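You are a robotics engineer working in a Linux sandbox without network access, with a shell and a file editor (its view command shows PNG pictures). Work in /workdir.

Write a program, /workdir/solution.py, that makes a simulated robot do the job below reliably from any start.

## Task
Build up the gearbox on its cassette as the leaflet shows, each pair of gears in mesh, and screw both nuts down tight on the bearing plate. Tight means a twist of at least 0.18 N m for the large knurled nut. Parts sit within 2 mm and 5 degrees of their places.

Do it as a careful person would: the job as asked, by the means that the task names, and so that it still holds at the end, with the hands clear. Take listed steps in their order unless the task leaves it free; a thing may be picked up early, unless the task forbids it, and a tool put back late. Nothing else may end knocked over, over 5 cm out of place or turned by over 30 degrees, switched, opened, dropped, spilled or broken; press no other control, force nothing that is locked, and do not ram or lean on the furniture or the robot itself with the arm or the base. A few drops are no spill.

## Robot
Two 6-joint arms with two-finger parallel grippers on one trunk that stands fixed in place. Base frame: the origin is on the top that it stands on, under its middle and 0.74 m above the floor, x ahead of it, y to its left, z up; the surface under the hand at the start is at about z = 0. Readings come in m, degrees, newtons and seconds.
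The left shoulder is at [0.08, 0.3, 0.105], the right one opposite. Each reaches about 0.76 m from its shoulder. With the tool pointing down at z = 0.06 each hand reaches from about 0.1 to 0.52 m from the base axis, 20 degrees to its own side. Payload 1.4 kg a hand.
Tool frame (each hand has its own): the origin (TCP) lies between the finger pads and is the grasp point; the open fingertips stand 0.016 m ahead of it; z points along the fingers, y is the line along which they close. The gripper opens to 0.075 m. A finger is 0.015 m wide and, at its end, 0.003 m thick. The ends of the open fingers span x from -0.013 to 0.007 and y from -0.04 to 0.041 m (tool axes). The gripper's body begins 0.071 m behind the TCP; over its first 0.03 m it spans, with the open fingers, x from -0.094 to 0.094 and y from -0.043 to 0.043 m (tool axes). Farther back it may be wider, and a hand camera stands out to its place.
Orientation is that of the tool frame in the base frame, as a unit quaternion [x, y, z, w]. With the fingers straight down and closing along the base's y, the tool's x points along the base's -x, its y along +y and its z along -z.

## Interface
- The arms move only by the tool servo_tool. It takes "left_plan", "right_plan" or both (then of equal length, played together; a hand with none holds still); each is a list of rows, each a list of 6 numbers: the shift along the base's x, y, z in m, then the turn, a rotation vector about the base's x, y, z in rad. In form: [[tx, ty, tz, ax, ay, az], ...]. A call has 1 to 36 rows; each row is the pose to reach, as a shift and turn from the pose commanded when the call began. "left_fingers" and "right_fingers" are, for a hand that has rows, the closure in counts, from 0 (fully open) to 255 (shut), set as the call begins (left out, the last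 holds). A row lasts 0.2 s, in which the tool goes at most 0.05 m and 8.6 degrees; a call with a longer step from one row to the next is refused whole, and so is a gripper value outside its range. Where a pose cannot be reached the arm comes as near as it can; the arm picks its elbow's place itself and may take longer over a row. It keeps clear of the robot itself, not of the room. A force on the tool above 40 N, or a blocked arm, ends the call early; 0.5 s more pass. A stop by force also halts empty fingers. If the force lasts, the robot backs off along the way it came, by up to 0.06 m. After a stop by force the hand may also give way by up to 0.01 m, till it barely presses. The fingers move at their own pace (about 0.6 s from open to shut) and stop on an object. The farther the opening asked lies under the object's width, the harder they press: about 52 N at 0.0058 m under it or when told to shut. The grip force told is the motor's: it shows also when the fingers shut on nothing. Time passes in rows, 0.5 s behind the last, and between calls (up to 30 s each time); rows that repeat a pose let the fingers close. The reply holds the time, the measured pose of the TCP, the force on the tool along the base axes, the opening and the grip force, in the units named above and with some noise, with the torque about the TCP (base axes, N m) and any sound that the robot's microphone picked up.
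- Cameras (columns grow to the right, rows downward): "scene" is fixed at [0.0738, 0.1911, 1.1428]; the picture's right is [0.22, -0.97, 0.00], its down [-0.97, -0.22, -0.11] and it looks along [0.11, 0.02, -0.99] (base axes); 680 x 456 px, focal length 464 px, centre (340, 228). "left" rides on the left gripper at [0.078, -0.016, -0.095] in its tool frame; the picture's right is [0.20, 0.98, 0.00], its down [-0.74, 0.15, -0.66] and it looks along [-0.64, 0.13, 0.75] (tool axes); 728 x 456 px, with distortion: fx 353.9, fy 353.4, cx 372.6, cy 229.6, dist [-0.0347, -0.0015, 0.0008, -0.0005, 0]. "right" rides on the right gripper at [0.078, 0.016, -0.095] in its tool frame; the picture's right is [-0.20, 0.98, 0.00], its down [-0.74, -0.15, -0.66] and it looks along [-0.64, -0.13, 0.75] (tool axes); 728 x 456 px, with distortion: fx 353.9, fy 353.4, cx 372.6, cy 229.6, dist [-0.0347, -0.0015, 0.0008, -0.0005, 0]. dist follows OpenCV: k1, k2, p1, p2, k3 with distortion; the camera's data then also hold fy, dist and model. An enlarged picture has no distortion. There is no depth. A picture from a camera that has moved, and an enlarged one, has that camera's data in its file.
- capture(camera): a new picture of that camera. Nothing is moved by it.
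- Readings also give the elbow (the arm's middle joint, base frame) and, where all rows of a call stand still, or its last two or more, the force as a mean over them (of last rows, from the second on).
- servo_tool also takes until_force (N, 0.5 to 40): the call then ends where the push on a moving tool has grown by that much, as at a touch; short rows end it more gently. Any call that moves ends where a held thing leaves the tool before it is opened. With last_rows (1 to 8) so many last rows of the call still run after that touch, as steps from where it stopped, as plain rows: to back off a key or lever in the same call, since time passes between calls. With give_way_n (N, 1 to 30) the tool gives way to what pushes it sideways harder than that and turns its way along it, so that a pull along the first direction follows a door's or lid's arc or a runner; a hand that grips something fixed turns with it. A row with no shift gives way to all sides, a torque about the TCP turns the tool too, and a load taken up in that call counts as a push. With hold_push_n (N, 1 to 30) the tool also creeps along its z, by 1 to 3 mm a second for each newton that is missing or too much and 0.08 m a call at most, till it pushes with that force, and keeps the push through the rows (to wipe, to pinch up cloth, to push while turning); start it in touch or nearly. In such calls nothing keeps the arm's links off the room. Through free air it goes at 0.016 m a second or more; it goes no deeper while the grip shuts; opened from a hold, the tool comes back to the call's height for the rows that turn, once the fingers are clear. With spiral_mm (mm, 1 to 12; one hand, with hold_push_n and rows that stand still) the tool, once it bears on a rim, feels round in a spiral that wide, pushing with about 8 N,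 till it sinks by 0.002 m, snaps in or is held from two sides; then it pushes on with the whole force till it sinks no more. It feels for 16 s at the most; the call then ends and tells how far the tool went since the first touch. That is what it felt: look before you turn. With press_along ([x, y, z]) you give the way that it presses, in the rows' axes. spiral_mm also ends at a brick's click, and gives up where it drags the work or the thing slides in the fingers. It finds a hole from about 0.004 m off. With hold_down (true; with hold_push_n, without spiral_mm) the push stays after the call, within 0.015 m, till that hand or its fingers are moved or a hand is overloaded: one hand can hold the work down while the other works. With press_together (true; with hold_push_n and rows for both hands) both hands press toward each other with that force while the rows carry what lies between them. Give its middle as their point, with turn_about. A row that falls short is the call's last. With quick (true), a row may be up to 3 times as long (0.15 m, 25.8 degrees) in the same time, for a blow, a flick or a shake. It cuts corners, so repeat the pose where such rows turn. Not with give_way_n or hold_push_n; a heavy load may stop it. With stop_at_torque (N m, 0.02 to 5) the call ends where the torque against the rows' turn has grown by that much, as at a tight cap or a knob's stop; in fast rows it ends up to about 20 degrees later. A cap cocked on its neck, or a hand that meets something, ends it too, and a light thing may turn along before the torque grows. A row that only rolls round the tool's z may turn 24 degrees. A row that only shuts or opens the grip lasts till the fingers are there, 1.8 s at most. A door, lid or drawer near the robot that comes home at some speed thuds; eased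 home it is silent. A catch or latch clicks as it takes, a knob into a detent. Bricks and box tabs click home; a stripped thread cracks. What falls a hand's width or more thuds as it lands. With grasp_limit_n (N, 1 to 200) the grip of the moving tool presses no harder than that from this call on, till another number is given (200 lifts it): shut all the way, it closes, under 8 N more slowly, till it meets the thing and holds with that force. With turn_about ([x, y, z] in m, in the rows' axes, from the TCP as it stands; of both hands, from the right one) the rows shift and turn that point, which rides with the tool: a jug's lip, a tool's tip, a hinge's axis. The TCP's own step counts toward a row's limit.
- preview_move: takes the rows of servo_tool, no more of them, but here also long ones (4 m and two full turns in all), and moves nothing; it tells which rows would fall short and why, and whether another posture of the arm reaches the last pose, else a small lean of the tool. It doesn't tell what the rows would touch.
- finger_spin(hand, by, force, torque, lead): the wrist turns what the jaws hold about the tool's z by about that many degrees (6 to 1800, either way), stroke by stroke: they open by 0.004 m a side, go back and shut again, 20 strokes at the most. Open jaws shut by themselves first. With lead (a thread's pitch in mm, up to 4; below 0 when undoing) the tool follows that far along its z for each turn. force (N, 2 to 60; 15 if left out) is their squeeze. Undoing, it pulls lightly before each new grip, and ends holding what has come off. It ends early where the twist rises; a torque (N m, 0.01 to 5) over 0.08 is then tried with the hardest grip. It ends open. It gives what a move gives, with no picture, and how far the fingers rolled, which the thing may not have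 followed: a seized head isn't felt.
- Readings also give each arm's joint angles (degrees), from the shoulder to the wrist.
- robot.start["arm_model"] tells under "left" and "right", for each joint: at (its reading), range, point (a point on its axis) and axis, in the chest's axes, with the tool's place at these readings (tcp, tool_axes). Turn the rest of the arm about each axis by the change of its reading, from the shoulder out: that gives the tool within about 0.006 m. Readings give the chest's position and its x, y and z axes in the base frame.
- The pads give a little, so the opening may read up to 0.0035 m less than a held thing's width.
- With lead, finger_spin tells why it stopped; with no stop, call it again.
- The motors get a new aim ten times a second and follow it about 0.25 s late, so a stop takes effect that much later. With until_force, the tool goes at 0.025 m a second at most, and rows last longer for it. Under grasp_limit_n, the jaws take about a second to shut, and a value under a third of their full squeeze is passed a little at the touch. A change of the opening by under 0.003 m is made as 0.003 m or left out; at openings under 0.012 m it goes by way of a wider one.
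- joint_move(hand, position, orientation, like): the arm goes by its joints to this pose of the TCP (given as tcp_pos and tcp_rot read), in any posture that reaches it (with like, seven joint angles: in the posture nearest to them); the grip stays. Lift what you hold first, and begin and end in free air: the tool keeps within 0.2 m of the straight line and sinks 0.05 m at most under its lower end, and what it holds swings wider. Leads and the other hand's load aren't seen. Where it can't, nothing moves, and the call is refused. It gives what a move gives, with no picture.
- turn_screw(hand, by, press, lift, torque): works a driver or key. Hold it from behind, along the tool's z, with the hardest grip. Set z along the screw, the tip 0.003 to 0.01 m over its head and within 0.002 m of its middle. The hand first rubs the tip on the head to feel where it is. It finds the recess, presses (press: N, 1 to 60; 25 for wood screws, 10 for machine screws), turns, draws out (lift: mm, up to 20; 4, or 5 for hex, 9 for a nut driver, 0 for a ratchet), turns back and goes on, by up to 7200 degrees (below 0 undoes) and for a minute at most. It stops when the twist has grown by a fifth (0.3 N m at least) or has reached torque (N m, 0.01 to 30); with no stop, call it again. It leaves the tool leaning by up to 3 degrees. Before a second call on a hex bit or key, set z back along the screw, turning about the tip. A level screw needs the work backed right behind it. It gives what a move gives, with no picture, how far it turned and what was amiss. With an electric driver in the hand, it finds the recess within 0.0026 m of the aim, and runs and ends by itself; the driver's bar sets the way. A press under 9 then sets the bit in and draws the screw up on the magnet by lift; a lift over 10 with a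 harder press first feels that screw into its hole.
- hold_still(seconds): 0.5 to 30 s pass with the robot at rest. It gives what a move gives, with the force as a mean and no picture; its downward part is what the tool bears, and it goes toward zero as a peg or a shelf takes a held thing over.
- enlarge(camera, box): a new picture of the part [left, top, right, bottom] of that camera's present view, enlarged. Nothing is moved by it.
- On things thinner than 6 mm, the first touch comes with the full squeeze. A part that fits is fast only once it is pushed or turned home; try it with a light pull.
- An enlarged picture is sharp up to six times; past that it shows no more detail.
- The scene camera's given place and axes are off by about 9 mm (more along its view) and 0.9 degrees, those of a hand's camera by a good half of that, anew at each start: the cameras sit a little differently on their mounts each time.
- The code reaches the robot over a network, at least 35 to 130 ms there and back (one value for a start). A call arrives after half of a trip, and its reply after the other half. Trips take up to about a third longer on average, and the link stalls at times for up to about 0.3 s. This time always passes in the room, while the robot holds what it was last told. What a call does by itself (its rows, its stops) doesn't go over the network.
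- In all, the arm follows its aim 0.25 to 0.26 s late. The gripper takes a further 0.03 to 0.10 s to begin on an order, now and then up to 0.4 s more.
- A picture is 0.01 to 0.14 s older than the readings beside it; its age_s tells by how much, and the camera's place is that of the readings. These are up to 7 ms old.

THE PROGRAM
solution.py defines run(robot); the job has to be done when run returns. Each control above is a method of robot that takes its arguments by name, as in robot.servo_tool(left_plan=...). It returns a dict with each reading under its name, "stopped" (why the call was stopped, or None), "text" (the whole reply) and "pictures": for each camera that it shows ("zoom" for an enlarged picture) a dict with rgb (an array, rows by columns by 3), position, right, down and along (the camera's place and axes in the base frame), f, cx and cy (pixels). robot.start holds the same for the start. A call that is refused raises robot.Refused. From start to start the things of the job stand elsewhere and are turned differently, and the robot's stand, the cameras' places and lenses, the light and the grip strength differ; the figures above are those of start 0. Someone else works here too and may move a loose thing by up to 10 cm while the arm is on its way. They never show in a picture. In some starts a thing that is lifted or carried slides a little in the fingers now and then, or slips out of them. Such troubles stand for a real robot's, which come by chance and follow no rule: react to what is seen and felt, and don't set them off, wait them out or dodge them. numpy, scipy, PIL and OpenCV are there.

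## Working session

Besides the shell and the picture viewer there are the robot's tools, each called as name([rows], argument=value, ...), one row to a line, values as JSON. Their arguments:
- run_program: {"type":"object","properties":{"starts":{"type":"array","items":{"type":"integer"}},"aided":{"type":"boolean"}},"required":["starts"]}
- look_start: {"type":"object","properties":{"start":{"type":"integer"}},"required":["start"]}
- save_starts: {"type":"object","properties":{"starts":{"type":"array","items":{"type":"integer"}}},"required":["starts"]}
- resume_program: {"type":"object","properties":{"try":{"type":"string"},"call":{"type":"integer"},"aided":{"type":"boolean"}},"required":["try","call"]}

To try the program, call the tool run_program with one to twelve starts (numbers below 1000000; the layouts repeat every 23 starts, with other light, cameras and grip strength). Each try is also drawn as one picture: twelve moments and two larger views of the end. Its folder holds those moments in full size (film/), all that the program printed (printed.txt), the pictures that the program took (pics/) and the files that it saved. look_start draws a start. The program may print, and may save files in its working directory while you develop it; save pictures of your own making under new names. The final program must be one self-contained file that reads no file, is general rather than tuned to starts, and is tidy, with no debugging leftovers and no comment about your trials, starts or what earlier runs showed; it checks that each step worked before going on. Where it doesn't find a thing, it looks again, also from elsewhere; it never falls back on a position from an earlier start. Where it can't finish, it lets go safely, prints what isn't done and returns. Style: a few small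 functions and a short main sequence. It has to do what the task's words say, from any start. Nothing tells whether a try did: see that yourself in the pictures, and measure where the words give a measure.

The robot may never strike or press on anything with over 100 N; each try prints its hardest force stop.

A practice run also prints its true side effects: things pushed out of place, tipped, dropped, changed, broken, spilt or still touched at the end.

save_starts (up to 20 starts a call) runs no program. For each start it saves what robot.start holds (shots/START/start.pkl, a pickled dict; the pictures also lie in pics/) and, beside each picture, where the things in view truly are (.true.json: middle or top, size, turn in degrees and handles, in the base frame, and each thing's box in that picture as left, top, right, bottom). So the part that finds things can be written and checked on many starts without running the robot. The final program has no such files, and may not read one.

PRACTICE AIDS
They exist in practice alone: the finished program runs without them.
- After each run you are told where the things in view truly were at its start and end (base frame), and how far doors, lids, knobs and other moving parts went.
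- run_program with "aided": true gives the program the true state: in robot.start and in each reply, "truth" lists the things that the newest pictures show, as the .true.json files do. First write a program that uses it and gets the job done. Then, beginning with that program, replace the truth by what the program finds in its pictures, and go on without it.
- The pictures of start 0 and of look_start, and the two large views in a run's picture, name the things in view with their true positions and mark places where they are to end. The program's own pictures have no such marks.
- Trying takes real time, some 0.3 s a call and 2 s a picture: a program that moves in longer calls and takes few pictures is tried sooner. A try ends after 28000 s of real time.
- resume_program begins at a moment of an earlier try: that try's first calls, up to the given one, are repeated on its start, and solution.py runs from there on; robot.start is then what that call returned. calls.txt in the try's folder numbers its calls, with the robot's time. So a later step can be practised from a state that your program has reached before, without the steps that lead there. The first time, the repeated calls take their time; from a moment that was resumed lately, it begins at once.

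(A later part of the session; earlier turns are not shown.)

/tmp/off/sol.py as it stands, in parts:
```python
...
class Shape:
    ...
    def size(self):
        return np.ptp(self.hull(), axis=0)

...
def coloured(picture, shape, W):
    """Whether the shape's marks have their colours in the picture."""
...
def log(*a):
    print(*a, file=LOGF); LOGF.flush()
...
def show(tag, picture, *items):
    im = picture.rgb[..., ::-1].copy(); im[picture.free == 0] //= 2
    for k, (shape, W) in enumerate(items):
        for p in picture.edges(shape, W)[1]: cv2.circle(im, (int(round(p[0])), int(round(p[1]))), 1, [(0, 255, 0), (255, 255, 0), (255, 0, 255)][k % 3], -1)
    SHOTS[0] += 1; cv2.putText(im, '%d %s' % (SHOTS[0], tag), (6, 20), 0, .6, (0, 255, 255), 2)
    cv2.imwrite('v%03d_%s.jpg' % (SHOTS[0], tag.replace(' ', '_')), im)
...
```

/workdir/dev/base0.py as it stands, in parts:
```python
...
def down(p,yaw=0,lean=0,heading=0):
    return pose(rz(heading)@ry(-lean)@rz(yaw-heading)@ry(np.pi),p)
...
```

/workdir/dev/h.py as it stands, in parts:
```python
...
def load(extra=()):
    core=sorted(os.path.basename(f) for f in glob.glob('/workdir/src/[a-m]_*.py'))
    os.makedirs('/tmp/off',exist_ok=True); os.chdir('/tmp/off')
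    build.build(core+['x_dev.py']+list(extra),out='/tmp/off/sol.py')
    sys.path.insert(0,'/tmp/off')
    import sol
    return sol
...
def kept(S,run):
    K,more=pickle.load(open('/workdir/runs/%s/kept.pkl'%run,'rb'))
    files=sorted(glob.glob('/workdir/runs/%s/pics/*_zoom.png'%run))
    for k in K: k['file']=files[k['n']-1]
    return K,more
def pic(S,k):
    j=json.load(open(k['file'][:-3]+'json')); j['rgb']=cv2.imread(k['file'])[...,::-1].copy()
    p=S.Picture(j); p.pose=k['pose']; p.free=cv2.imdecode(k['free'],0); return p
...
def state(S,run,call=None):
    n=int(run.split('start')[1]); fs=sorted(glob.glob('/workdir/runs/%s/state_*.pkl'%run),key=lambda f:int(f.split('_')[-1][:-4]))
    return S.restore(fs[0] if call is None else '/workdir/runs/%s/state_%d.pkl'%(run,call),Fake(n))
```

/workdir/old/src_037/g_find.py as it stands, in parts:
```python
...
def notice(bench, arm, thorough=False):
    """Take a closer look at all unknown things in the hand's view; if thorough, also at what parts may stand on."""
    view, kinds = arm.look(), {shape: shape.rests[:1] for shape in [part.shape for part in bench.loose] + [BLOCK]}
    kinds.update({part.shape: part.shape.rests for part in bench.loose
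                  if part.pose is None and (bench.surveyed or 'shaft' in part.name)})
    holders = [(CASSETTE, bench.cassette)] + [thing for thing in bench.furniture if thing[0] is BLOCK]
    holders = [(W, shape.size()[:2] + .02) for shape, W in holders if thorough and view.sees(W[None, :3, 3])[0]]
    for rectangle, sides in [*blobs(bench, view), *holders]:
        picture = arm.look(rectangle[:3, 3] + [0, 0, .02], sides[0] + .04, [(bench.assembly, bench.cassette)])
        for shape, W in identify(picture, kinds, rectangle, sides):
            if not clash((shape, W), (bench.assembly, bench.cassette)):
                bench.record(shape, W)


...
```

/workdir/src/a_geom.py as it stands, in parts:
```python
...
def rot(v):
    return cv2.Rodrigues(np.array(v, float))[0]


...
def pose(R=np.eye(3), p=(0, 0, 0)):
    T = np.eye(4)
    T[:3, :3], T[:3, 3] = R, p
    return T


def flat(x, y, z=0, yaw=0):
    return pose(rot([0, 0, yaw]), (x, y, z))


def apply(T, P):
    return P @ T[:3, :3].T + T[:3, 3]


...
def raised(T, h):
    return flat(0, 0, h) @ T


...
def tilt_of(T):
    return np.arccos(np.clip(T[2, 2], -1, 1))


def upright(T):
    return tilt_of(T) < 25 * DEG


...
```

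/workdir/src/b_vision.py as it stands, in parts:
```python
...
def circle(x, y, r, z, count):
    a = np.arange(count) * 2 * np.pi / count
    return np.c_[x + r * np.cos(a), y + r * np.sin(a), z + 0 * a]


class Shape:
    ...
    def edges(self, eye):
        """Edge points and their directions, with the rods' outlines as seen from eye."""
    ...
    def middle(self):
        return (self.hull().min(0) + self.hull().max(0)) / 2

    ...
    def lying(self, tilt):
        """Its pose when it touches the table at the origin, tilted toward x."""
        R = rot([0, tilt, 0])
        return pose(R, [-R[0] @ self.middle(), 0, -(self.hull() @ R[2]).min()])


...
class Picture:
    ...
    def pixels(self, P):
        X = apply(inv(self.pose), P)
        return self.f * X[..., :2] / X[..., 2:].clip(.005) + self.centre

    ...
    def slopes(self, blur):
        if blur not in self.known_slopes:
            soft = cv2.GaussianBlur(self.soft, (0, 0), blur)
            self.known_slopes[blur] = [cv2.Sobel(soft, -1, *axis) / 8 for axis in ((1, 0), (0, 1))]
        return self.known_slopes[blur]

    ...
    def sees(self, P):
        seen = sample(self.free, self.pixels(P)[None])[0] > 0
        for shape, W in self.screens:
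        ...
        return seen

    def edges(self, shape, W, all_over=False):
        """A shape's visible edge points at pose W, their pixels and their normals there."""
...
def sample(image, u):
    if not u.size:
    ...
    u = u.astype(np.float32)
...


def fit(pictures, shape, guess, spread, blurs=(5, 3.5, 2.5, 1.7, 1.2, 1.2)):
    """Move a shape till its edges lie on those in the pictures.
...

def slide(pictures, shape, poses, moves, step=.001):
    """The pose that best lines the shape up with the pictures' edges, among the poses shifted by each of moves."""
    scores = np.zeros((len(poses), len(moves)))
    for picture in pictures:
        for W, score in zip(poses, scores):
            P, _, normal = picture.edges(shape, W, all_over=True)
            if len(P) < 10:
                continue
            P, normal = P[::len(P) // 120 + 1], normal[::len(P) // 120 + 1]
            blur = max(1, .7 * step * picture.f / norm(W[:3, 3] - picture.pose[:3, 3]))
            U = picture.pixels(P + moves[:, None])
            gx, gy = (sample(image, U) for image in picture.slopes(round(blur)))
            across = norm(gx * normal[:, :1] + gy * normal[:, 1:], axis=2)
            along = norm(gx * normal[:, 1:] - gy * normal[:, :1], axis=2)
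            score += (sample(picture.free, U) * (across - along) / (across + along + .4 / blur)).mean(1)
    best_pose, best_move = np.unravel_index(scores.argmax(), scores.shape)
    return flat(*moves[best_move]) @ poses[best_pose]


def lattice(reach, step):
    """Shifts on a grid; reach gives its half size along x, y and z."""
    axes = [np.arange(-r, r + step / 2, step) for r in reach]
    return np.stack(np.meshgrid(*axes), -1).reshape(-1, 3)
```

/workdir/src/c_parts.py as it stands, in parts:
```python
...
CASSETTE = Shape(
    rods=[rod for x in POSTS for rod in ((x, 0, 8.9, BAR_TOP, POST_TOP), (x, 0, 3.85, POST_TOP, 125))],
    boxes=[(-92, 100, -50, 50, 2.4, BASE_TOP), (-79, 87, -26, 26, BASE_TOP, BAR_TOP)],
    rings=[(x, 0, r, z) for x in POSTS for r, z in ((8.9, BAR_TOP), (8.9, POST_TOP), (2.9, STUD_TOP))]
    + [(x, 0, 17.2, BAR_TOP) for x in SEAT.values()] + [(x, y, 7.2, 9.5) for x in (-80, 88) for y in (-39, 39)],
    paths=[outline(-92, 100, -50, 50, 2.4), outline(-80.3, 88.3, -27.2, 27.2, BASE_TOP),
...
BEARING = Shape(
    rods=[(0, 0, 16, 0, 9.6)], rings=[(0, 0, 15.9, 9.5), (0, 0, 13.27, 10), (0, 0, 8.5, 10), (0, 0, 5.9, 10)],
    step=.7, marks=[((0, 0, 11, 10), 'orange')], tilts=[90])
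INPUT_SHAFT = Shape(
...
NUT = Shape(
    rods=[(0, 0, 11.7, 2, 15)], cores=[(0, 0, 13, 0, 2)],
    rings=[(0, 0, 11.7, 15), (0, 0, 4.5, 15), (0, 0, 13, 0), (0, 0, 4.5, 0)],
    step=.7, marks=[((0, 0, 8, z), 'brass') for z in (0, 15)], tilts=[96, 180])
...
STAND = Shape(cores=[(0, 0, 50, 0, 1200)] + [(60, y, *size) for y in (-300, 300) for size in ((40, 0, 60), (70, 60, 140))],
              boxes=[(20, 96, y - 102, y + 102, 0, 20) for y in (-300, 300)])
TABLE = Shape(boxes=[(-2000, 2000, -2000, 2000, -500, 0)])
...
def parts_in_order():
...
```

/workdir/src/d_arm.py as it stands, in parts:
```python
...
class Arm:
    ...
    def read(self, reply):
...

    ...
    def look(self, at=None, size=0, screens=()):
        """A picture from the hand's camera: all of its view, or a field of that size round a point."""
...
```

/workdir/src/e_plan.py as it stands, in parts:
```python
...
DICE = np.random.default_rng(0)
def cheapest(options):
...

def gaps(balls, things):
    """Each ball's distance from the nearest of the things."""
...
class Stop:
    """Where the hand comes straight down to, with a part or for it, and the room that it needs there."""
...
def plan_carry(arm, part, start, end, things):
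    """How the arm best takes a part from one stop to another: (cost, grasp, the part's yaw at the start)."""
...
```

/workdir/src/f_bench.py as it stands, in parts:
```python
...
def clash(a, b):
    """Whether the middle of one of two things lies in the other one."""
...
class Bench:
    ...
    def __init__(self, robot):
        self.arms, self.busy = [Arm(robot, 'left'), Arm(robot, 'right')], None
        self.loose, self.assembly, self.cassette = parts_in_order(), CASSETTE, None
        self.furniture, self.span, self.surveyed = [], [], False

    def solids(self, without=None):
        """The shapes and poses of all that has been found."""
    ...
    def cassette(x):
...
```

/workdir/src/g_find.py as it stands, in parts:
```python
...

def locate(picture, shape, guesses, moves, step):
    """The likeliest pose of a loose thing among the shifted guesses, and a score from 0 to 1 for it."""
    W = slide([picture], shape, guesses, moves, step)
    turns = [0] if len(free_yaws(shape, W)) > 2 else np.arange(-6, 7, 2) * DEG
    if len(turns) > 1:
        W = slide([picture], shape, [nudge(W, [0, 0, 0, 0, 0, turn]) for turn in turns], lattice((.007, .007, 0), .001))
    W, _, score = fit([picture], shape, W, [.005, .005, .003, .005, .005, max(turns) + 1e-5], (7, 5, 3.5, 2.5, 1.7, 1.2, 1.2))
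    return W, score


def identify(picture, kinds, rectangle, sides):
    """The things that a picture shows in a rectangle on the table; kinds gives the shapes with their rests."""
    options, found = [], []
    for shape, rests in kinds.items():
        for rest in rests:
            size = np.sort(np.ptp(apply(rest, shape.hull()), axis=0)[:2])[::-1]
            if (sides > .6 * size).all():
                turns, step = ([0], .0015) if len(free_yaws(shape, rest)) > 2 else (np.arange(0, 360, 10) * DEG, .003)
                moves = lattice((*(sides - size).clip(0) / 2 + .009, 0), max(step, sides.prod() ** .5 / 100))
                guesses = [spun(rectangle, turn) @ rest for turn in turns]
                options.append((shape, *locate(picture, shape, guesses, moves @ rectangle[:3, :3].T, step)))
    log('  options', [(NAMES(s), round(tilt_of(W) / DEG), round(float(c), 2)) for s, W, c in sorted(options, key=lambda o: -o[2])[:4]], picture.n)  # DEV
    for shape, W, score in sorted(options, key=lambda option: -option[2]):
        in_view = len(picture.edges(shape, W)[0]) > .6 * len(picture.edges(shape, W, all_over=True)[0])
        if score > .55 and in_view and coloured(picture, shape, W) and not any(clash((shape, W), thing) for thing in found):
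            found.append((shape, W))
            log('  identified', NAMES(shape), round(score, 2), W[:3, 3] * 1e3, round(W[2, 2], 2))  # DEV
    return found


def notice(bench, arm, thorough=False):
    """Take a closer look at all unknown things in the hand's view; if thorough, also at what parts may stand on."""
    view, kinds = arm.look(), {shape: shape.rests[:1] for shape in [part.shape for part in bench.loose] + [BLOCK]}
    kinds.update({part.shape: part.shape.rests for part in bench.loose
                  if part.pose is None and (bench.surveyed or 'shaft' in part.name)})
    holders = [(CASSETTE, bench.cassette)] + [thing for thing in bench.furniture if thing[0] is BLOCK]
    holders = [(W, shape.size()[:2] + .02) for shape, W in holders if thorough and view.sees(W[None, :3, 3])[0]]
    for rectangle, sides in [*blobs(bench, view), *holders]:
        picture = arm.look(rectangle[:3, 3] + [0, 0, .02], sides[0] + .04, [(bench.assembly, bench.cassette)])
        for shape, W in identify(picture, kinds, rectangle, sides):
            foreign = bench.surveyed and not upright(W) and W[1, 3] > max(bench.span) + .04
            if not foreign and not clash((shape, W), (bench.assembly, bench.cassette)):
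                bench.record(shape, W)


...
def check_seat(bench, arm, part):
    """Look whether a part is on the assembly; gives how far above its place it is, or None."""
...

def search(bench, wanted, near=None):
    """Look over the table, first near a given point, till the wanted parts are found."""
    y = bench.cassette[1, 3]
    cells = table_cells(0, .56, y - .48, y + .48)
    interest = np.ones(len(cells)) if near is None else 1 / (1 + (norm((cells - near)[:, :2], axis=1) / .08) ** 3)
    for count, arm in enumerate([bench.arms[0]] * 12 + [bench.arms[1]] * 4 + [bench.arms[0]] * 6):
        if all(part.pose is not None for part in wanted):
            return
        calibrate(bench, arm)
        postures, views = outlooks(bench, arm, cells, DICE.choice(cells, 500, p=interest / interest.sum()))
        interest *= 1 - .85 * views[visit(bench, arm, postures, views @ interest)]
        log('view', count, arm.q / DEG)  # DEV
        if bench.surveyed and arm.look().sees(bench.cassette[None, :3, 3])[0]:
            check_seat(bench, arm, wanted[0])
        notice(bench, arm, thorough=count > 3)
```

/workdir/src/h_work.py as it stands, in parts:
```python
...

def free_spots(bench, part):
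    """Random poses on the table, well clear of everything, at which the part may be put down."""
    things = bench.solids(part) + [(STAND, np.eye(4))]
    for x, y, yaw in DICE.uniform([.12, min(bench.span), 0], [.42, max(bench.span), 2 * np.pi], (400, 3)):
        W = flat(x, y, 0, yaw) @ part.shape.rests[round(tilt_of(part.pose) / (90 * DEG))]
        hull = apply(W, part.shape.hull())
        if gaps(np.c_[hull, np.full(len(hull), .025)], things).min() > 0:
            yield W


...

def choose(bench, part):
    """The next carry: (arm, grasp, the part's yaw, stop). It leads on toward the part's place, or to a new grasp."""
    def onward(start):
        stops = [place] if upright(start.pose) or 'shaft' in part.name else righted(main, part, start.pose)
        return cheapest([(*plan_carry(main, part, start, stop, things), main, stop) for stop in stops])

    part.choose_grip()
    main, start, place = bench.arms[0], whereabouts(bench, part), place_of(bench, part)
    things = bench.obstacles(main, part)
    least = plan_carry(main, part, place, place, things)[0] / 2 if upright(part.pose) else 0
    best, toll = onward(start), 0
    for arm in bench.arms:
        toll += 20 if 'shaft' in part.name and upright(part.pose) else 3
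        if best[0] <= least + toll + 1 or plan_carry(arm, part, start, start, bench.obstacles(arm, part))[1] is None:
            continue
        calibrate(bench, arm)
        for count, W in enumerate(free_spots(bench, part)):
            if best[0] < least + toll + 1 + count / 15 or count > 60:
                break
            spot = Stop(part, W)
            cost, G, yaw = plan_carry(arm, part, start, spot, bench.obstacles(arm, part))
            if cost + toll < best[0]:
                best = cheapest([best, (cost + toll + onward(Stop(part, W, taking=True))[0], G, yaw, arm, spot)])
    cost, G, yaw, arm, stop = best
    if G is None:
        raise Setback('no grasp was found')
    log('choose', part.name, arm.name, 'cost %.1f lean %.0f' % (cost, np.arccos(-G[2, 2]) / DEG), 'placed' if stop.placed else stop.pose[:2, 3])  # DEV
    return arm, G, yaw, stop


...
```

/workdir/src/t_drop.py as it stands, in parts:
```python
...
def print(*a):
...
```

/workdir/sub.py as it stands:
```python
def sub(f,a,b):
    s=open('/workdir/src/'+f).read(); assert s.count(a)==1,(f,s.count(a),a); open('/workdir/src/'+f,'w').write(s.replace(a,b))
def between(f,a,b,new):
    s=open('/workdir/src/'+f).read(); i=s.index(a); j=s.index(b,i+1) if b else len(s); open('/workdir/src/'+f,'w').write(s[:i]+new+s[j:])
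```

View /workdir/view/a.png

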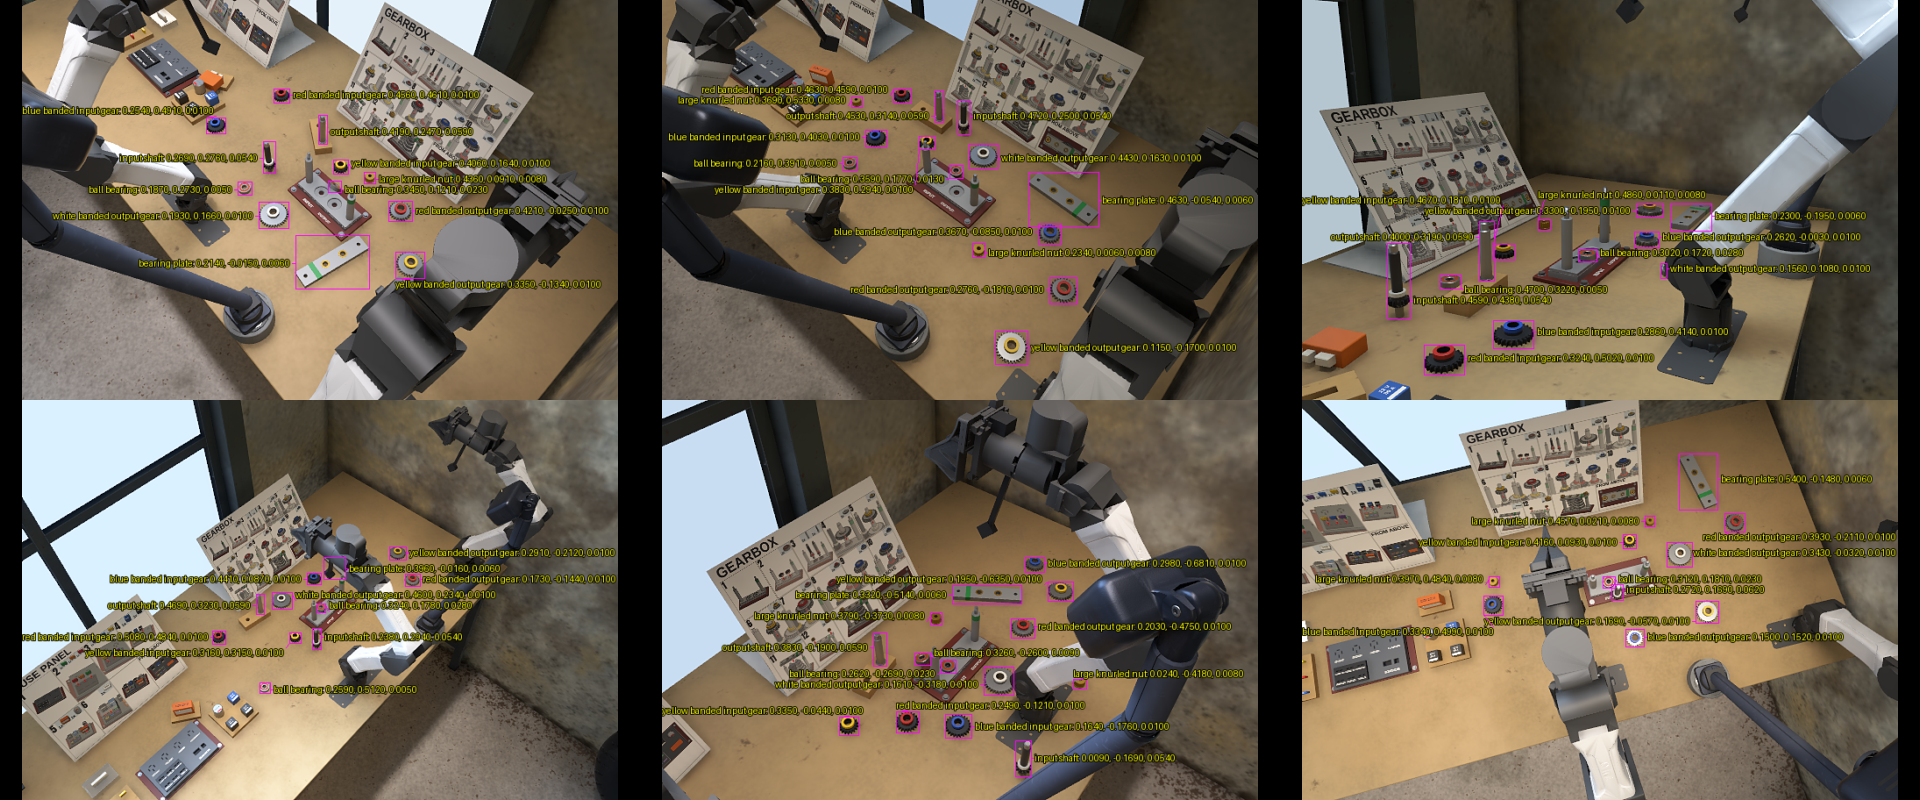

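```bash
cd /workdir; python3 - <<'EOF'
from sub import *
between('b_vision.py','def slide(','def lattice(','''def line_up(pictures, shape, poses, moves, step):
    """How well the shape lines up with the pictures' edges at each of the poses, shifted by each of the moves."""
    scores = np.zeros((len(poses), len(moves)))
    for picture in pictures:
        for W, score in zip(poses, scores):
            P, _, normal = picture.edges(shape, W, all_over=True)
            if len(P) < 10:
                continue
            P, normal = P[::len(P) // 120 + 1], normal[::len(P) // 120 + 1]
            blur = max(1, .7 * step * picture.f / norm(W[:3, 3] - picture.pose[:3, 3]))
            U = picture.pixels(P + moves[:, None])
            gx, gy = (sample(image, U) for image in picture.slopes(round(blur)))
            across = norm(gx * normal[:, :1] + gy * normal[:, 1:], axis=2)
            along = norm(gx * normal[:, 1:] - gy * normal[:, :1], axis=2)
            score += (sample(picture.free, U) * (across - along) / (across + along + .4 / blur)).mean(1)
    return scores


def slide(pictures, shape, poses, moves, step=.001):
    """The pose that lines up best, among the poses shifted by each of the moves."""
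    best_pose, best_move = divmod(line_up(pictures, shape, poses, moves, step).argmax(), len(moves))
    return flat(*moves[best_move]) @ poses[best_pose]


''')
EOF
cat > dev/u1.py <<'EOF'
from h import *
S=load(); from numpy.linalg import inv,norm
DEG=S.DEG
TR={53:(.345,.121,.023),58:(.359,.177,.013),60:(.302,.172,.028),61:(.324,.178,.028),62:(.326,-.26,.009)}
step=float(sys.argv[1]); ims=[]
for n in TR:
    run='037_start%d'%n; K,_=kept(S,run); b=state(S,run,max(int(f.split('_')[-1][:-4]) for f in glob.glob('/workdir/runs/%s/state_*'%run)))
    C=b.cassette; ks=[k for k in K if k['at'] is not None and abs(k['size']-.252)<.002 and k['n']>60]
    true=np.array(TR[n])-[.312 if n!=62 else .262,{53:.108,62:-.292}.get(n,.158),0]+C[:3,3]
    print(n,len(ks),[k['n'] for k in ks][:8])
    for k in ks[-3:]:
        p=pic(S,k); sh=S.BEARING; t=time.time()
        poses=[C@S.flat(0,0,.01,y*DEG)@sh.lying(tl*DEG) for tl in (0,22,45,68,90) for y in (range(0,360,30) if tl else [0])]
        moves=S.lattice((.085,.125,0),step)
        sc=S.line_up([p],sh,poses,moves,step); out=[]; items=[]
        for _ in range(4):
            i,j=divmod(sc.argmax(),len(moves)); s0=sc[i,j]; sc[:,norm(moves-moves[j],axis=1)<.012]=-1
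            W=S.flat(*moves[j])@poses[i]; W2,_,s=S.fit([p],sh,W,[.01]*3+[.2,.2,.2],(4,3,2,1.5,1.2))
            miss=norm(p.pixels(S.apply(W,sh.middle()))-p.pixels(true))/p.f*norm(true-p.pose[:3,3])
            out.append('%s%.2f/%.2f t%d z%d %s'%('*' if miss<.008 else ' ',s0,s,S.tilt_of(W2)/DEG,S.apply(W2,sh.middle())[2]*1e3,'C' if S.coloured(p,sh,W2) else '-')); items.append(W2)
        print('  ',k['n'],' | '.join(out),round(time.time()-t,1))
        im=p.rgb[...,::-1].copy()
        for W,c in zip(items[:2],[(0,255,0),(255,255,0)]):
            for u in p.edges(sh,W)[1][::3]: cv2.circle(im,(int(u[0]),int(u[1])),0,c,-1)
        ims.append(im)
while len(ims)%3: ims.append(0*ims[0])
cv2.imwrite('/workdir/view/a.png',cv2.resize(np.vstack([np.hstack(ims[i:i+3]) for i in range(0,len(ims),3)]),None,fx=.75,fy=.75,interpolation=cv2.INTER_AREA))
EOF
cd dev; python3 u1.py .0025
```

```text
53 11 [166, 179, 191, 247, 263, 292, 311, 327]
   350  0.67/0.89 t89 z25 - |  0.66/0.89 t89 z25 - |  0.65/0.88 t89 z24 - |  0.64/0.88 t89 z24 - 6.0
   360  0.64/0.88 t91 z25 - |  0.64/0.88 t91 z24 - |  0.64/0.88 t91 z25 - |  0.64/0.90 t91 z25 - 6.0
   376  0.67/0.87 t88 z25 - |  0.66/0.89 t88 z24 - |  0.64/0.87 t96 z24 - |  0.64/0.87 t96 z23 - 5.9
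58 2 [79, 92]
   79  0.73/0.87 t88 z24 - |  0.73/0.88 t88 z24 - |  0.72/0.88 t88 z24 - |  0.72/0.87 t88 z24 - 6.0
   92  0.54/0.87 t94 z23 - |  0.54/0.87 t93 z25 - |  0.54/0.76 t97 z23 C |  0.54/0.87 t94 z24 - 5.8
60 2 [146, 155]
   146  0.69/0.54 t68 z32 - |  0.69/0.86 t74 z24 - |  0.69/0.86 t74 z24 - |  0.68/0.86 t74 z25 - 5.8
   155  0.00/0.00 t0 z14 - |  0.00/0.00 t0 z14 - |  0.00/0.00 t0 z14 - |  0.00/0.00 t0 z14 - 6.0
61 1 [95]
   95  0.00/0.00 t0 z14 - |  0.00/0.00 t0 z14 - |  0.00/0.00 t0 z14 - |  0.00/0.00 t0 z14 - 6.2
62 2 [68, 144]
   68  0.51/0.85 t94 z23 - |  0.50/0.85 t94 z25 - |  0.50/0.82 t94 z25 - |  0.50/0.87 t87 z23 - 5.9
   144  0.74/0.86 t10 z16 C |  0.57/0.86 t91 z25 - |  0.57/0.86 t91 z25 - |  0.57/0.85 t91 z24 - 5.9
```

```bash
cd /workdir/dev; python3 - <<'EOF'
s=open('u1.py').read()
s=s.replace("        moves=S.lattice","        v=p.pose[:3,3]-C[:3,3]; poses=[W for W in poses if W[:3,2]@v>.4*norm(v)]\n        moves=S.lattice")
s=s.replace("and abs(k['size']-.252)<.002 and k['n']>60","and abs(k['size']-.252)<.002 and k['n']>30")
open('u1.py','w').write(s)
EOF
python3 u1.py .0025
```

```text
53 11 [166, 179, 191, 247, 263, 292, 311, 327]
   350  0.53/0.48 t5 z19 - |  0.52/0.47 t15 z27 - | *0.43/0.77 t47 z22 C |  0.39/0.38 t41 z22 C 4.0
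   360  0.49/0.48 t3 z14 - |  0.43/0.46 t43 z26 - | *0.39/0.78 t47 z22 C |  0.38/0.29 t27 z22 - 4.1
   376  0.55/0.45 t15 z32 - | *0.39/0.74 t51 z19 C |  0.36/0.21 t52 z26 - |  0.35/0.32 t54 z21 - 3.5
58 2 [79, 92]
   79 *0.63/0.87 t8 z11 C |  0.51/0.45 t19 z28 - |  0.50/0.43 t16 z30 - |  0.38/0.34 t50 z20 C 3.7
   92 *0.54/0.84 t0 z11 C |  0.44/0.38 t2 z13 - |  0.33/0.37 t67 z23 C |  0.32/0.40 t74 z26 C 3.8
60 2 [146, 155]
   146 *0.68/0.85 t44 z21 C |  0.37/0.37 t1 z17 - |  0.36/0.40 t42 z24 - |  0.36/0.42 t31 z16 C 3.7
   155  0.00/0.00 t0 z14 - |  0.00/0.00 t0 z14 - |  0.00/0.00 t0 z14 - |  0.00/0.00 t0 z14 - 3.3
61 2 [41, 95]
   41  0.04/0.03 t88 z26 - |  0.02/0.04 t45 z24 - |  0.02/0.03 t87 z26 - |  0.02/0.05 t90 z26 - 3.5
   95  0.00/0.00 t0 z14 - |  0.00/0.00 t0 z14 - |  0.00/0.00 t0 z14 - |  0.00/0.00 t0 z14 - 4.0
62 2 [68, 144]
   68  0.46/0.53 t44 z38 - |  0.42/0.39 t15 z18 - |  0.34/0.34 t13 z6 C |  0.31/0.26 t30 z20 - 4.0
   144  0.74/0.86 t10 z16 C | *0.57/0.78 t16 z7 C |  0.52/0.44 t16 z24 - |  0.37/0.33 t35 z15 C 3.7
```

View /workdir/view/a.png

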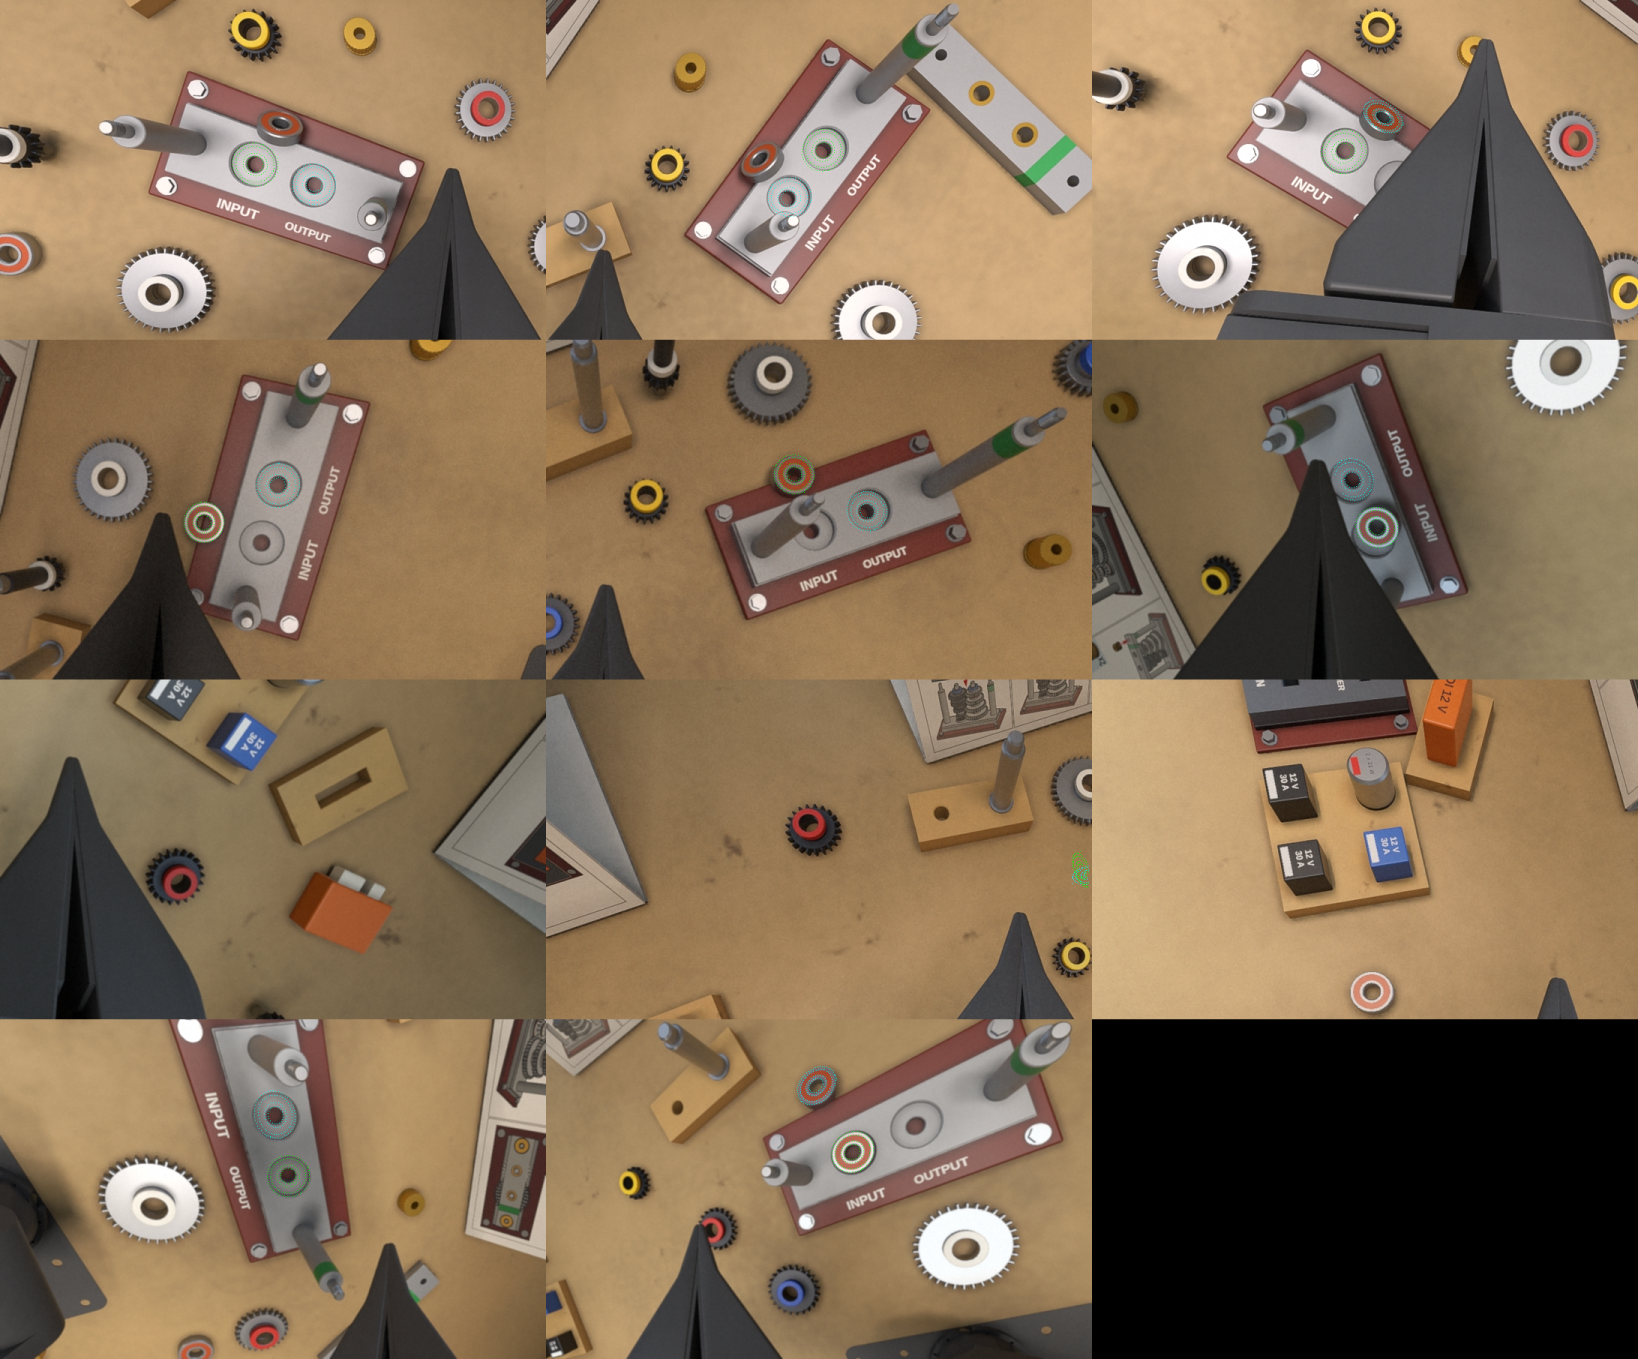

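```bash
cd /workdir; python3 - <<'EOF'
from sub import *
sub('g_find.py','''def search(bench''','''def facing(picture, shape, W):
    """Whether a part shows enough of its face; seen edge on, a disc looks like any two lines."""
    ray = picture.pose[:3, 3] - W[:3, 3]
    return shape.size()[2] > .1 or W[:3, 2] @ ray / norm(ray) > .4 or (W[:3, 2] @ ray / norm(ray) < -.4 and len(shape.rests) > 2)


def tumbles(picture, shape, point):
    """All the ways in which a part with its middle at this point can face the camera."""
    step, middle = (12 if shape.size().max() > .1 else 30) * DEG, shape.middle()
    turns = [rot([0, 0, yaw]) @ rot([0, tilt, 0]) for tilt in np.arange(0, tilt_of(shape.rests[-1]) + .4, np.pi / 8)
             for yaw in np.arange(0, 2 * np.pi if np.sin(tilt) > .1 or len(shape.boxes) else step, step)]
    return [W for W in (pose(R, point - R @ middle) for R in turns) if facing(picture, shape, W)]


def locate_aslant(picture, shape, point, things):
    """The likeliest pose of a part near this point, however it is tilted, and a score from 0 to 1 for it."""
    poses, moves, options = tumbles(picture, shape, point), lattice((.009, .009, 0), .0015), []
    scores = line_up([picture], shape, poses, moves, .0015)
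    for i in np.argsort(-scores.max(1))[:8]:
        W, _, score = fit([picture], shape, flat(*moves[scores[i].argmax()]) @ poses[i], [.015] * 3 + [.2] * 3,
                          (10, 7, 5, 3.5, 2.5, 1.7, 1.2, 1.2))
        options.append((W, score))
    return options


def search(bench''')
EOF
cat > dev/u2.py <<'EOF'
from h import *
S=load(); from numpy.linalg import inv,norm
DEG=S.DEG
import re
for run in sys.argv[1:]:
    K,_=kept(S,run); fs=sorted(int(f.split('_')[-1][:-4]) for f in glob.glob('/workdir/runs/%s/state_*'%run)); b=state(S,run,fs[1])
    for p in b.loose:
        if p.pose is None: continue
        m=S.apply(p.pose,p.shape.middle())
        for k in K:
            if k['at'] is None or norm((k['at']-m)[:2])>.015 or k['size']>p.shape.size().max()+.08 or abs(k['at'][2]-m[2])>.02: continue
            pc=pic(S,k); t=time.time(); o=S.locate_aslant(pc,p.shape,m+[.002,0,.006],[]); o.sort(key=lambda x:-x[1])
            good=[x for x in o if S.tilt_of(x[0])<12*DEG]; bad=[x for x in o if S.tilt_of(x[0])>=12*DEG]
            f=lambda x:'%.2f t%3d dz%3d'%(x[0][1],S.tilt_of(x[0][0])/DEG,(S.apply(x[0][0],p.shape.middle())-m)[2]*1e3) if x else '-'
            print('%-18s d%3d'%(p.name,norm(pc.pose[:3,3]-m)*1e3),'good',f(good),' bad',f(bad),'WRONG' if not good or bad and bad[0][1]>good[0][1] else '',round(time.time()-t,1))
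EOF
cd dev; python3 u2.py 038_start76 038_start83
```

```text
bearing            d438 good 0.79 t  0 dz  1  bad 0.73 t 15 dz  0  0.3
bearing            d166 good 0.76 t  0 dz -1  bad 0.59 t 42 dz -1  0.3
bearing            d474 good 0.83 t  0 dz  0  bad 0.63 t 49 dz  2  0.3
bearing            d162 good 0.81 t  0 dz -2  bad 0.49 t 58 dz  0  0.3
input shaft        d184 good 0.87 t  0 dz -2  bad 0.42 t 89 dz 18  0.7
output shaft       d187 good 0.72 t  0 dz  1  bad 0.43 t 23 dz  1  0.6
white output gear  d451 good 0.94 t  0 dz  0  bad 0.51 t163 dz 10  0.3
white output gear  d160 good 0.76 t  0 dz  3  bad 0.31 t161 dz 12  0.4
yellow output gear d596 good 0.76 t  0 dz  1  bad 0.34 t163 dz 18  0.4
yellow output gear d159 good -  bad 0.35 t166 dz  0 WRONG 0.4
yellow input gear  d468 good 0.83 t  1 dz  0  bad 0.62 t 12 dz  5  0.3
yellow input gear  d158 good 0.80 t  0 dz  0  bad 0.58 t 89 dz -6  0.3
red output gear    d547 good 0.72 t  0 dz  1  bad 0.44 t 12 dz  0  0.4
red output gear    d162 good 0.68 t  0 dz -1  bad 0.45 t 12 dz -3  0.4
red input gear     d513 good 0.81 t  0 dz  0  bad 0.33 t 49 dz  9  0.3
red input gear     d160 good 0.78 t  0 dz  0  bad 0.37 t 65 dz  2  0.3
blue output gear   d497 good 0.75 t  0 dz  0  bad 0.37 t 70 dz  9  0.3
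blue output gear   d148 good -  bad 0.29 t 68 dz  3 WRONG 0.3
blue input gear    d335 good 0.86 t  0 dz  0  bad 0.41 t 48 dz  0  0.4
blue input gear    d161 good 0.77 t  0 dz  0  bad 0.35 t146 dz  5  0.3
plate              d521 good 0.95 t  0 dz  0  bad -  0.4
plate              d166 good 0.92 t  0 dz  0  bad 0.47 t 15 dz  0  0.4
nut                d501 good 0.67 t  1 dz  2  bad 0.57 t173 dz  0  0.3
nut                d160 good 0.57 t  3 dz -2  bad 0.49 t174 dz -1  0.3
nut                d508 good 0.61 t  4 dz -1  bad 0.56 t174 dz  4  0.3
nut                d144 good 0.67 t  0 dz -2  bad 0.32 t 16 dz  1  0.3
nut                d140 good -  bad 0.21 t 41 dz  5 WRONG 0.3
bearing            d448 good 0.76 t  0 dz  0  bad 0.60 t 74 dz  4  0.3
bearing            d162 good 0.68 t  1 dz  0  bad 0.36 t 21 dz  1  0.3
bearing            d406 good 0.81 t  0 dz  0  bad 0.63 t 56 dz  2  0.3
bearing            d162 good 0.71 t  0 dz -1  bad 0.52 t 57 dz  0  0.3
input shaft        d178 good 0.82 t  0 dz -1  bad 0.46 t 21 dz -4  0.6
output shaft       d186 good 0.74 t  0 dz  1  bad 0.40 t 18 dz  0  0.6
white output gear  d509 good 0.79 t  0 dz  0  bad 0.33 t107 dz 18  0.4
white output gear  d157 good -  bad 0.27 t 25 dz  2 WRONG 0.4
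yellow output gear d459 good 0.79 t  0 dz  0  bad 0.38 t 75 dz  5  0.4
yellow output gear d154 good 0.60 t  0 dz  0  bad 0.26 t178 dz  0  0.4
yellow input gear  d462 good 0.79 t  1 dz  2  bad 0.46 t 20 dz  2  0.3
yellow input gear  d157 good 0.76 t  1 dz  0  bad 0.53 t 89 dz -7  0.3
red output gear    d427 good 0.85 t  0 dz  0  bad 0.42 t 64 dz  5  0.4
red output gear    d161 good 0.70 t  0 dz  3  bad 0.26 t 65 dz  3  0.4
red input gear     d368 good 0.79 t  0 dz  0  bad 0.55 t 29 dz  1  0.3
red input gear     d161 good 0.75 t  0 dz  2  bad 0.41 t 14 dz  1  0.3
red input gear     d421 good 0.83 t  0 dz  0  bad 0.58 t 15 dz  6  0.3
red input gear     d163 good 0.75 t  0 dz  2  bad 0.43 t 13 dz  2  0.3
blue output gear   d565 good 0.73 t  0 dz  0  bad 0.34 t 22 dz  6  0.3
blue output gear   d160 good 0.72 t  0 dz  0  bad 0.38 t 73 dz  5  0.3
blue input gear    d342 good 0.85 t  0 dz  0  bad 0.45 t158 dz 15  0.3
blue input gear    d161 good 0.75 t  0 dz  1  bad 0.35 t151 dz  5  0.3
plate              d153 good 0.86 t  0 dz  0  bad 0.32 t 25 dz 10  0.3
nut                d580 good 0.56 t  3 dz -3  bad 0.55 t175 dz  6  0.2
nut                d156 good 0.66 t  0 dz  0  bad 0.51 t174 dz  0  0.3
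nut                d397 good 0.71 t  0 dz  2  bad 0.53 t 18 dz -6  0.3
nut                d154 good 0.49 t  4 dz -3  bad 0.47 t175 dz -1  0.3
```

```bash
cd /workdir; python3 - <<'EOF'
from sub import *
between('g_find.py','def facing(','def search(','''def tumbles(picture, shape, point):
    """All the ways in which a part with its middle at this point can show its face."""
    step, middle = (12 if shape.size().max() > .1 else 30) * DEG, shape.middle()
    turns = [rot([0, 0, yaw]) @ rot([0, tilt, 0]) for tilt in np.arange(0, tilt_of(shape.rests[-1]) + .4, np.pi / 8)
             for yaw in np.arange(0, 2 * np.pi if np.sin(tilt) > .1 or len(shape.boxes) else step, step)]
    return [W for W in (pose(R, point - R @ middle) for R in turns) if facing(picture, shape, W)]


def locate_aslant(picture, shape, point):
    """The likeliest pose of a part near this point, however it is tilted, and a score from 0 to 1 for it."""
    poses, moves = tumbles(picture, shape, point), lattice((.012, .012, 0), .0015)
    scores = line_up([picture], shape, poses, moves, .0015)
    guesses = [flat(*moves[scores[i].argmax()]) @ poses[i] for i in np.argsort(-scores.max(1))[:8]]
    fits = [fit([picture], shape, W, [.015] * 3 + [.2] * 3, (10, 7, 5, 3.5, 2.5, 1.7, 1.2, 1.2)) for W in guesses]
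    W, _, score = max(fits, key=lambda found: found[2])
    return W, score


def rummage(bench, arm, part, centre):
    """Look round a point for a lost part that lies on something or leans against it."""
    shape, picture, moves = part.shape, arm.look(centre, .26), lattice((.11, .13, 0), .003)
    heights = [.015] + [part.place[2, 3] + .01] * int(part.place[2, 3] > .04)
    poses = [W for z in heights for W in tumbles(picture, shape, np.r_[centre[:2], z])]
    scores = line_up([picture], shape, poses, moves, .003)
    for _ in range(6):
        i, j = divmod(scores.argmax(), len(moves))
        point = apply(poses[i], shape.middle()) + moves[j]
        scores[:, norm(moves - moves[j], axis=1) < .012] = -1
        picture = arm.look(point, shape.size().max() + .04)
        W, score = locate_aslant(picture, shape, point)
        hull, known = apply(W, shape.hull()), [(other.shape, other.pose) for other in bench.parts if other.pose is not None]
        rests = hull[:, 2].min() > -.006 and gaps(np.c_[hull, 0 * hull[:, 0]], bench.solids() + [(TABLE, np.eye(4))]).min() < .007
        log('  rummage %.2f tilt %d' % (score, tilt_of(W) / DEG), apply(W, shape.middle()) * 1e3, rests, picture.n); score > .5 and show('rummage', picture, (shape, W))  # DEV
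        if score > .6 and rests and plausible(bench, picture, shape, W) and not any(clash((shape, W), thing) for thing in known):
            part.pose = W
            return


''')
sub('g_find.py','''def locate(picture''','''def facing(picture, shape, W):
    """Whether a part shows enough of its face; seen edge on, a disc looks like any two lines."""
    ray = picture.pose[:3, 3] - W[:3, 3]
    return shape.size()[2] > .1 or abs(W[:3, 2] @ ray) > .4 * norm(ray)


def plausible(bench, picture, shape, W):
    """Whether a find is well in view and has the right colours; tumbled parts are not sought among other people's things."""
    in_view = len(picture.edges(shape, W)[0]) > .6 * len(picture.edges(shape, W, all_over=True)[0])
    foreign = bench.surveyed and not upright(W) and W[1, 3] > max(bench.span) + .04
    return in_view and not foreign and facing(picture, shape, W) and coloured(picture, shape, W)


def locate(picture''')
sub('g_find.py','def identify(picture,','def identify(bench, picture,')
sub('g_find.py','in identify(picture,','in identify(bench, picture,')
sub('g_find.py','''        in_view = len(picture.edges(shape, W)[0]) > .6 * len(picture.edges(shape, W, all_over=True)[0])
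        if score > .55 and in_view and coloured(picture, shape, W) and not''','''        if score > .55 and plausible(bench, picture, shape, W) and not''')
sub('g_find.py','''            foreign = bench.surveyed and not upright(W) and W[1, 3] > max(bench.span) + .04
            if not foreign and not clash(''','''            if not clash(''')
between('g_find.py','        if bench.surveyed and arm.look()',None,'''        notice(bench, arm, thorough=count > 3)
        if near is not None and wanted[0].pose is None and count < 12:
            view = arm.look()
            if view.sees(bench.cassette[None, :3, 3])[0]:
                check_seat(bench, arm, wanted[0])
            for centre in (near * [1, 1, 0], bench.cassette[:3, 3])[norm((near - bench.cassette[:3, 3])[:2]) < .06:]:
                if wanted[0].pose is None and view.sees(centre[None])[0]:
                    rummage(bench, arm, wanted[0], centre)
''')
sub('g_find.py','''bench.cassette[:3, 3])[norm((near - bench.cassette[:3, 3])[:2]) < .06:]:''','''bench.cassette[:3, 3])[int(norm((near - bench.cassette[:3, 3])[:2]) < .06):]:''')
sub('f_bench.py','''        self.loose, self.assembly, self.cassette = parts_in_order(), CASSETTE, None
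''','''        self.parts = parts_in_order()
        self.loose, self.assembly, self.cassette = list(self.parts), CASSETTE, None
''')
sub('c_parts.py','''    rods=[(0, 0, 16, 0, 9.6)], rings=[(0, 0, 15.9, 9.5), (0, 0, 13.27, 10), (0, 0, 8.5, 10), (0, 0, 5.9, 10)],
    step=.7, marks=[((0, 0, 11, 10), 'orange')], tilts=[90])''','''    rods=[(0, 0, 16, 0, 9.6)], rings=[(0, 0, 15.9, 9.5)] + [(0, 0, r, z) for r in (13.27, 8.5, 5.9) for z in (0, 10)],
    step=.7, marks=[((0, 0, 11, z), 'orange') for z in (0, 10)], tilts=[90])''')
between('h_work.py','def free_spots(','def choose(','''def roomy(bench, part, W, margin):
    hull = apply(W, part.shape.hull())
    return gaps(np.c_[hull, np.full(len(hull), margin)], bench.solids(part) + [(STAND, np.eye(4))]).min() > 0


def free_spots(bench, part):
    """Random poses on the table, well clear of everything, at which the part may be put down."""
    spots = DICE.uniform([.12, min(bench.span), 0], [.42, max(bench.span), 2 * np.pi], (400, 3))
    rest = part.shape.rests[round(tilt_of(part.pose) / (90 * DEG))]
    return (W for W in (flat(x, y, 0, yaw) @ rest for x, y, yaw in spots) if roomy(bench, part, W, .025))


def righted(bench, part, W):
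    """Stops for a tumbled part from which it tips upright; a nut that is upside down is first laid on its side."""
    rest, (x, y, _) = part.shape.lying(30 * DEG), apply(W, part.shape.middle())
    if tilt_of(W) > 135 * DEG:
        rest = part.shape.rests[1] if part.shape is NUT else raised(part.shape.lying(62 * DEG), .07 - part.width / 2)
    outward = np.arctan2(y - .3 * bench.arms[0].side, x - .06)
    poses = [flat(x, y, 0, outward + yaw * DEG) @ rest for yaw in range(0, 360, 60)]
    return [Stop(part, V) for V in poses if roomy(bench, part, flat(x, y), .015)]


''')
sub('h_work.py','righted(main, part, start.pose)','righted(bench, part, start.pose)')
sub('h_work.py','''        return cheapest([(*plan_carry(main, part, start, stop, things), main, stop) for stop in stops])''','''        return cheapest([(np.inf,) + (None,) * 4] + [(*plan_carry(main, part, start, stop, things), main, stop) for stop in stops])''')
EOF
sed -n '/^def search/,$p' src/g_find.py; sed -n '/^def hides/,+3p' src/b_vision.py
```

```text
def search(bench, wanted, near=None):
    """Look over the table, first near a given point, till the wanted parts are found."""
    y = bench.cassette[1, 3]
    cells = table_cells(0, .56, y - .48, y + .48)
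    interest = np.ones(len(cells)) if near is None else 1 / (1 + (norm((cells - near)[:, :2], axis=1) / .08) ** 3)
    for count, arm in enumerate([bench.arms[0]] * 12 + [bench.arms[1]] * 4 + [bench.arms[0]] * 6):
        if all(part.pose is not None for part in wanted):
            return
        calibrate(bench, arm)
        postures, views = outlooks(bench, arm, cells, DICE.choice(cells, 500, p=interest / interest.sum()))
        interest *= 1 - .85 * views[visit(bench, arm, postures, views @ interest)]
        log('view', count, arm.q / DEG)  # DEV
        notice(bench, arm, thorough=count > 3)
        if near is not None and wanted[0].pose is None and count < 12:
            view = arm.look()
            if view.sees(bench.cassette[None, :3, 3])[0]:
                check_seat(bench, arm, wanted[0])
            for centre in (near * [1, 1, 0], bench.cassette[:3, 3])[int(norm((near - bench.cassette[:3, 3])[:2]) < .06):]:
                if wanted[0].pose is None and view.sees(centre[None])[0]:
                    rummage(bench, arm, wanted[0], centre)
```

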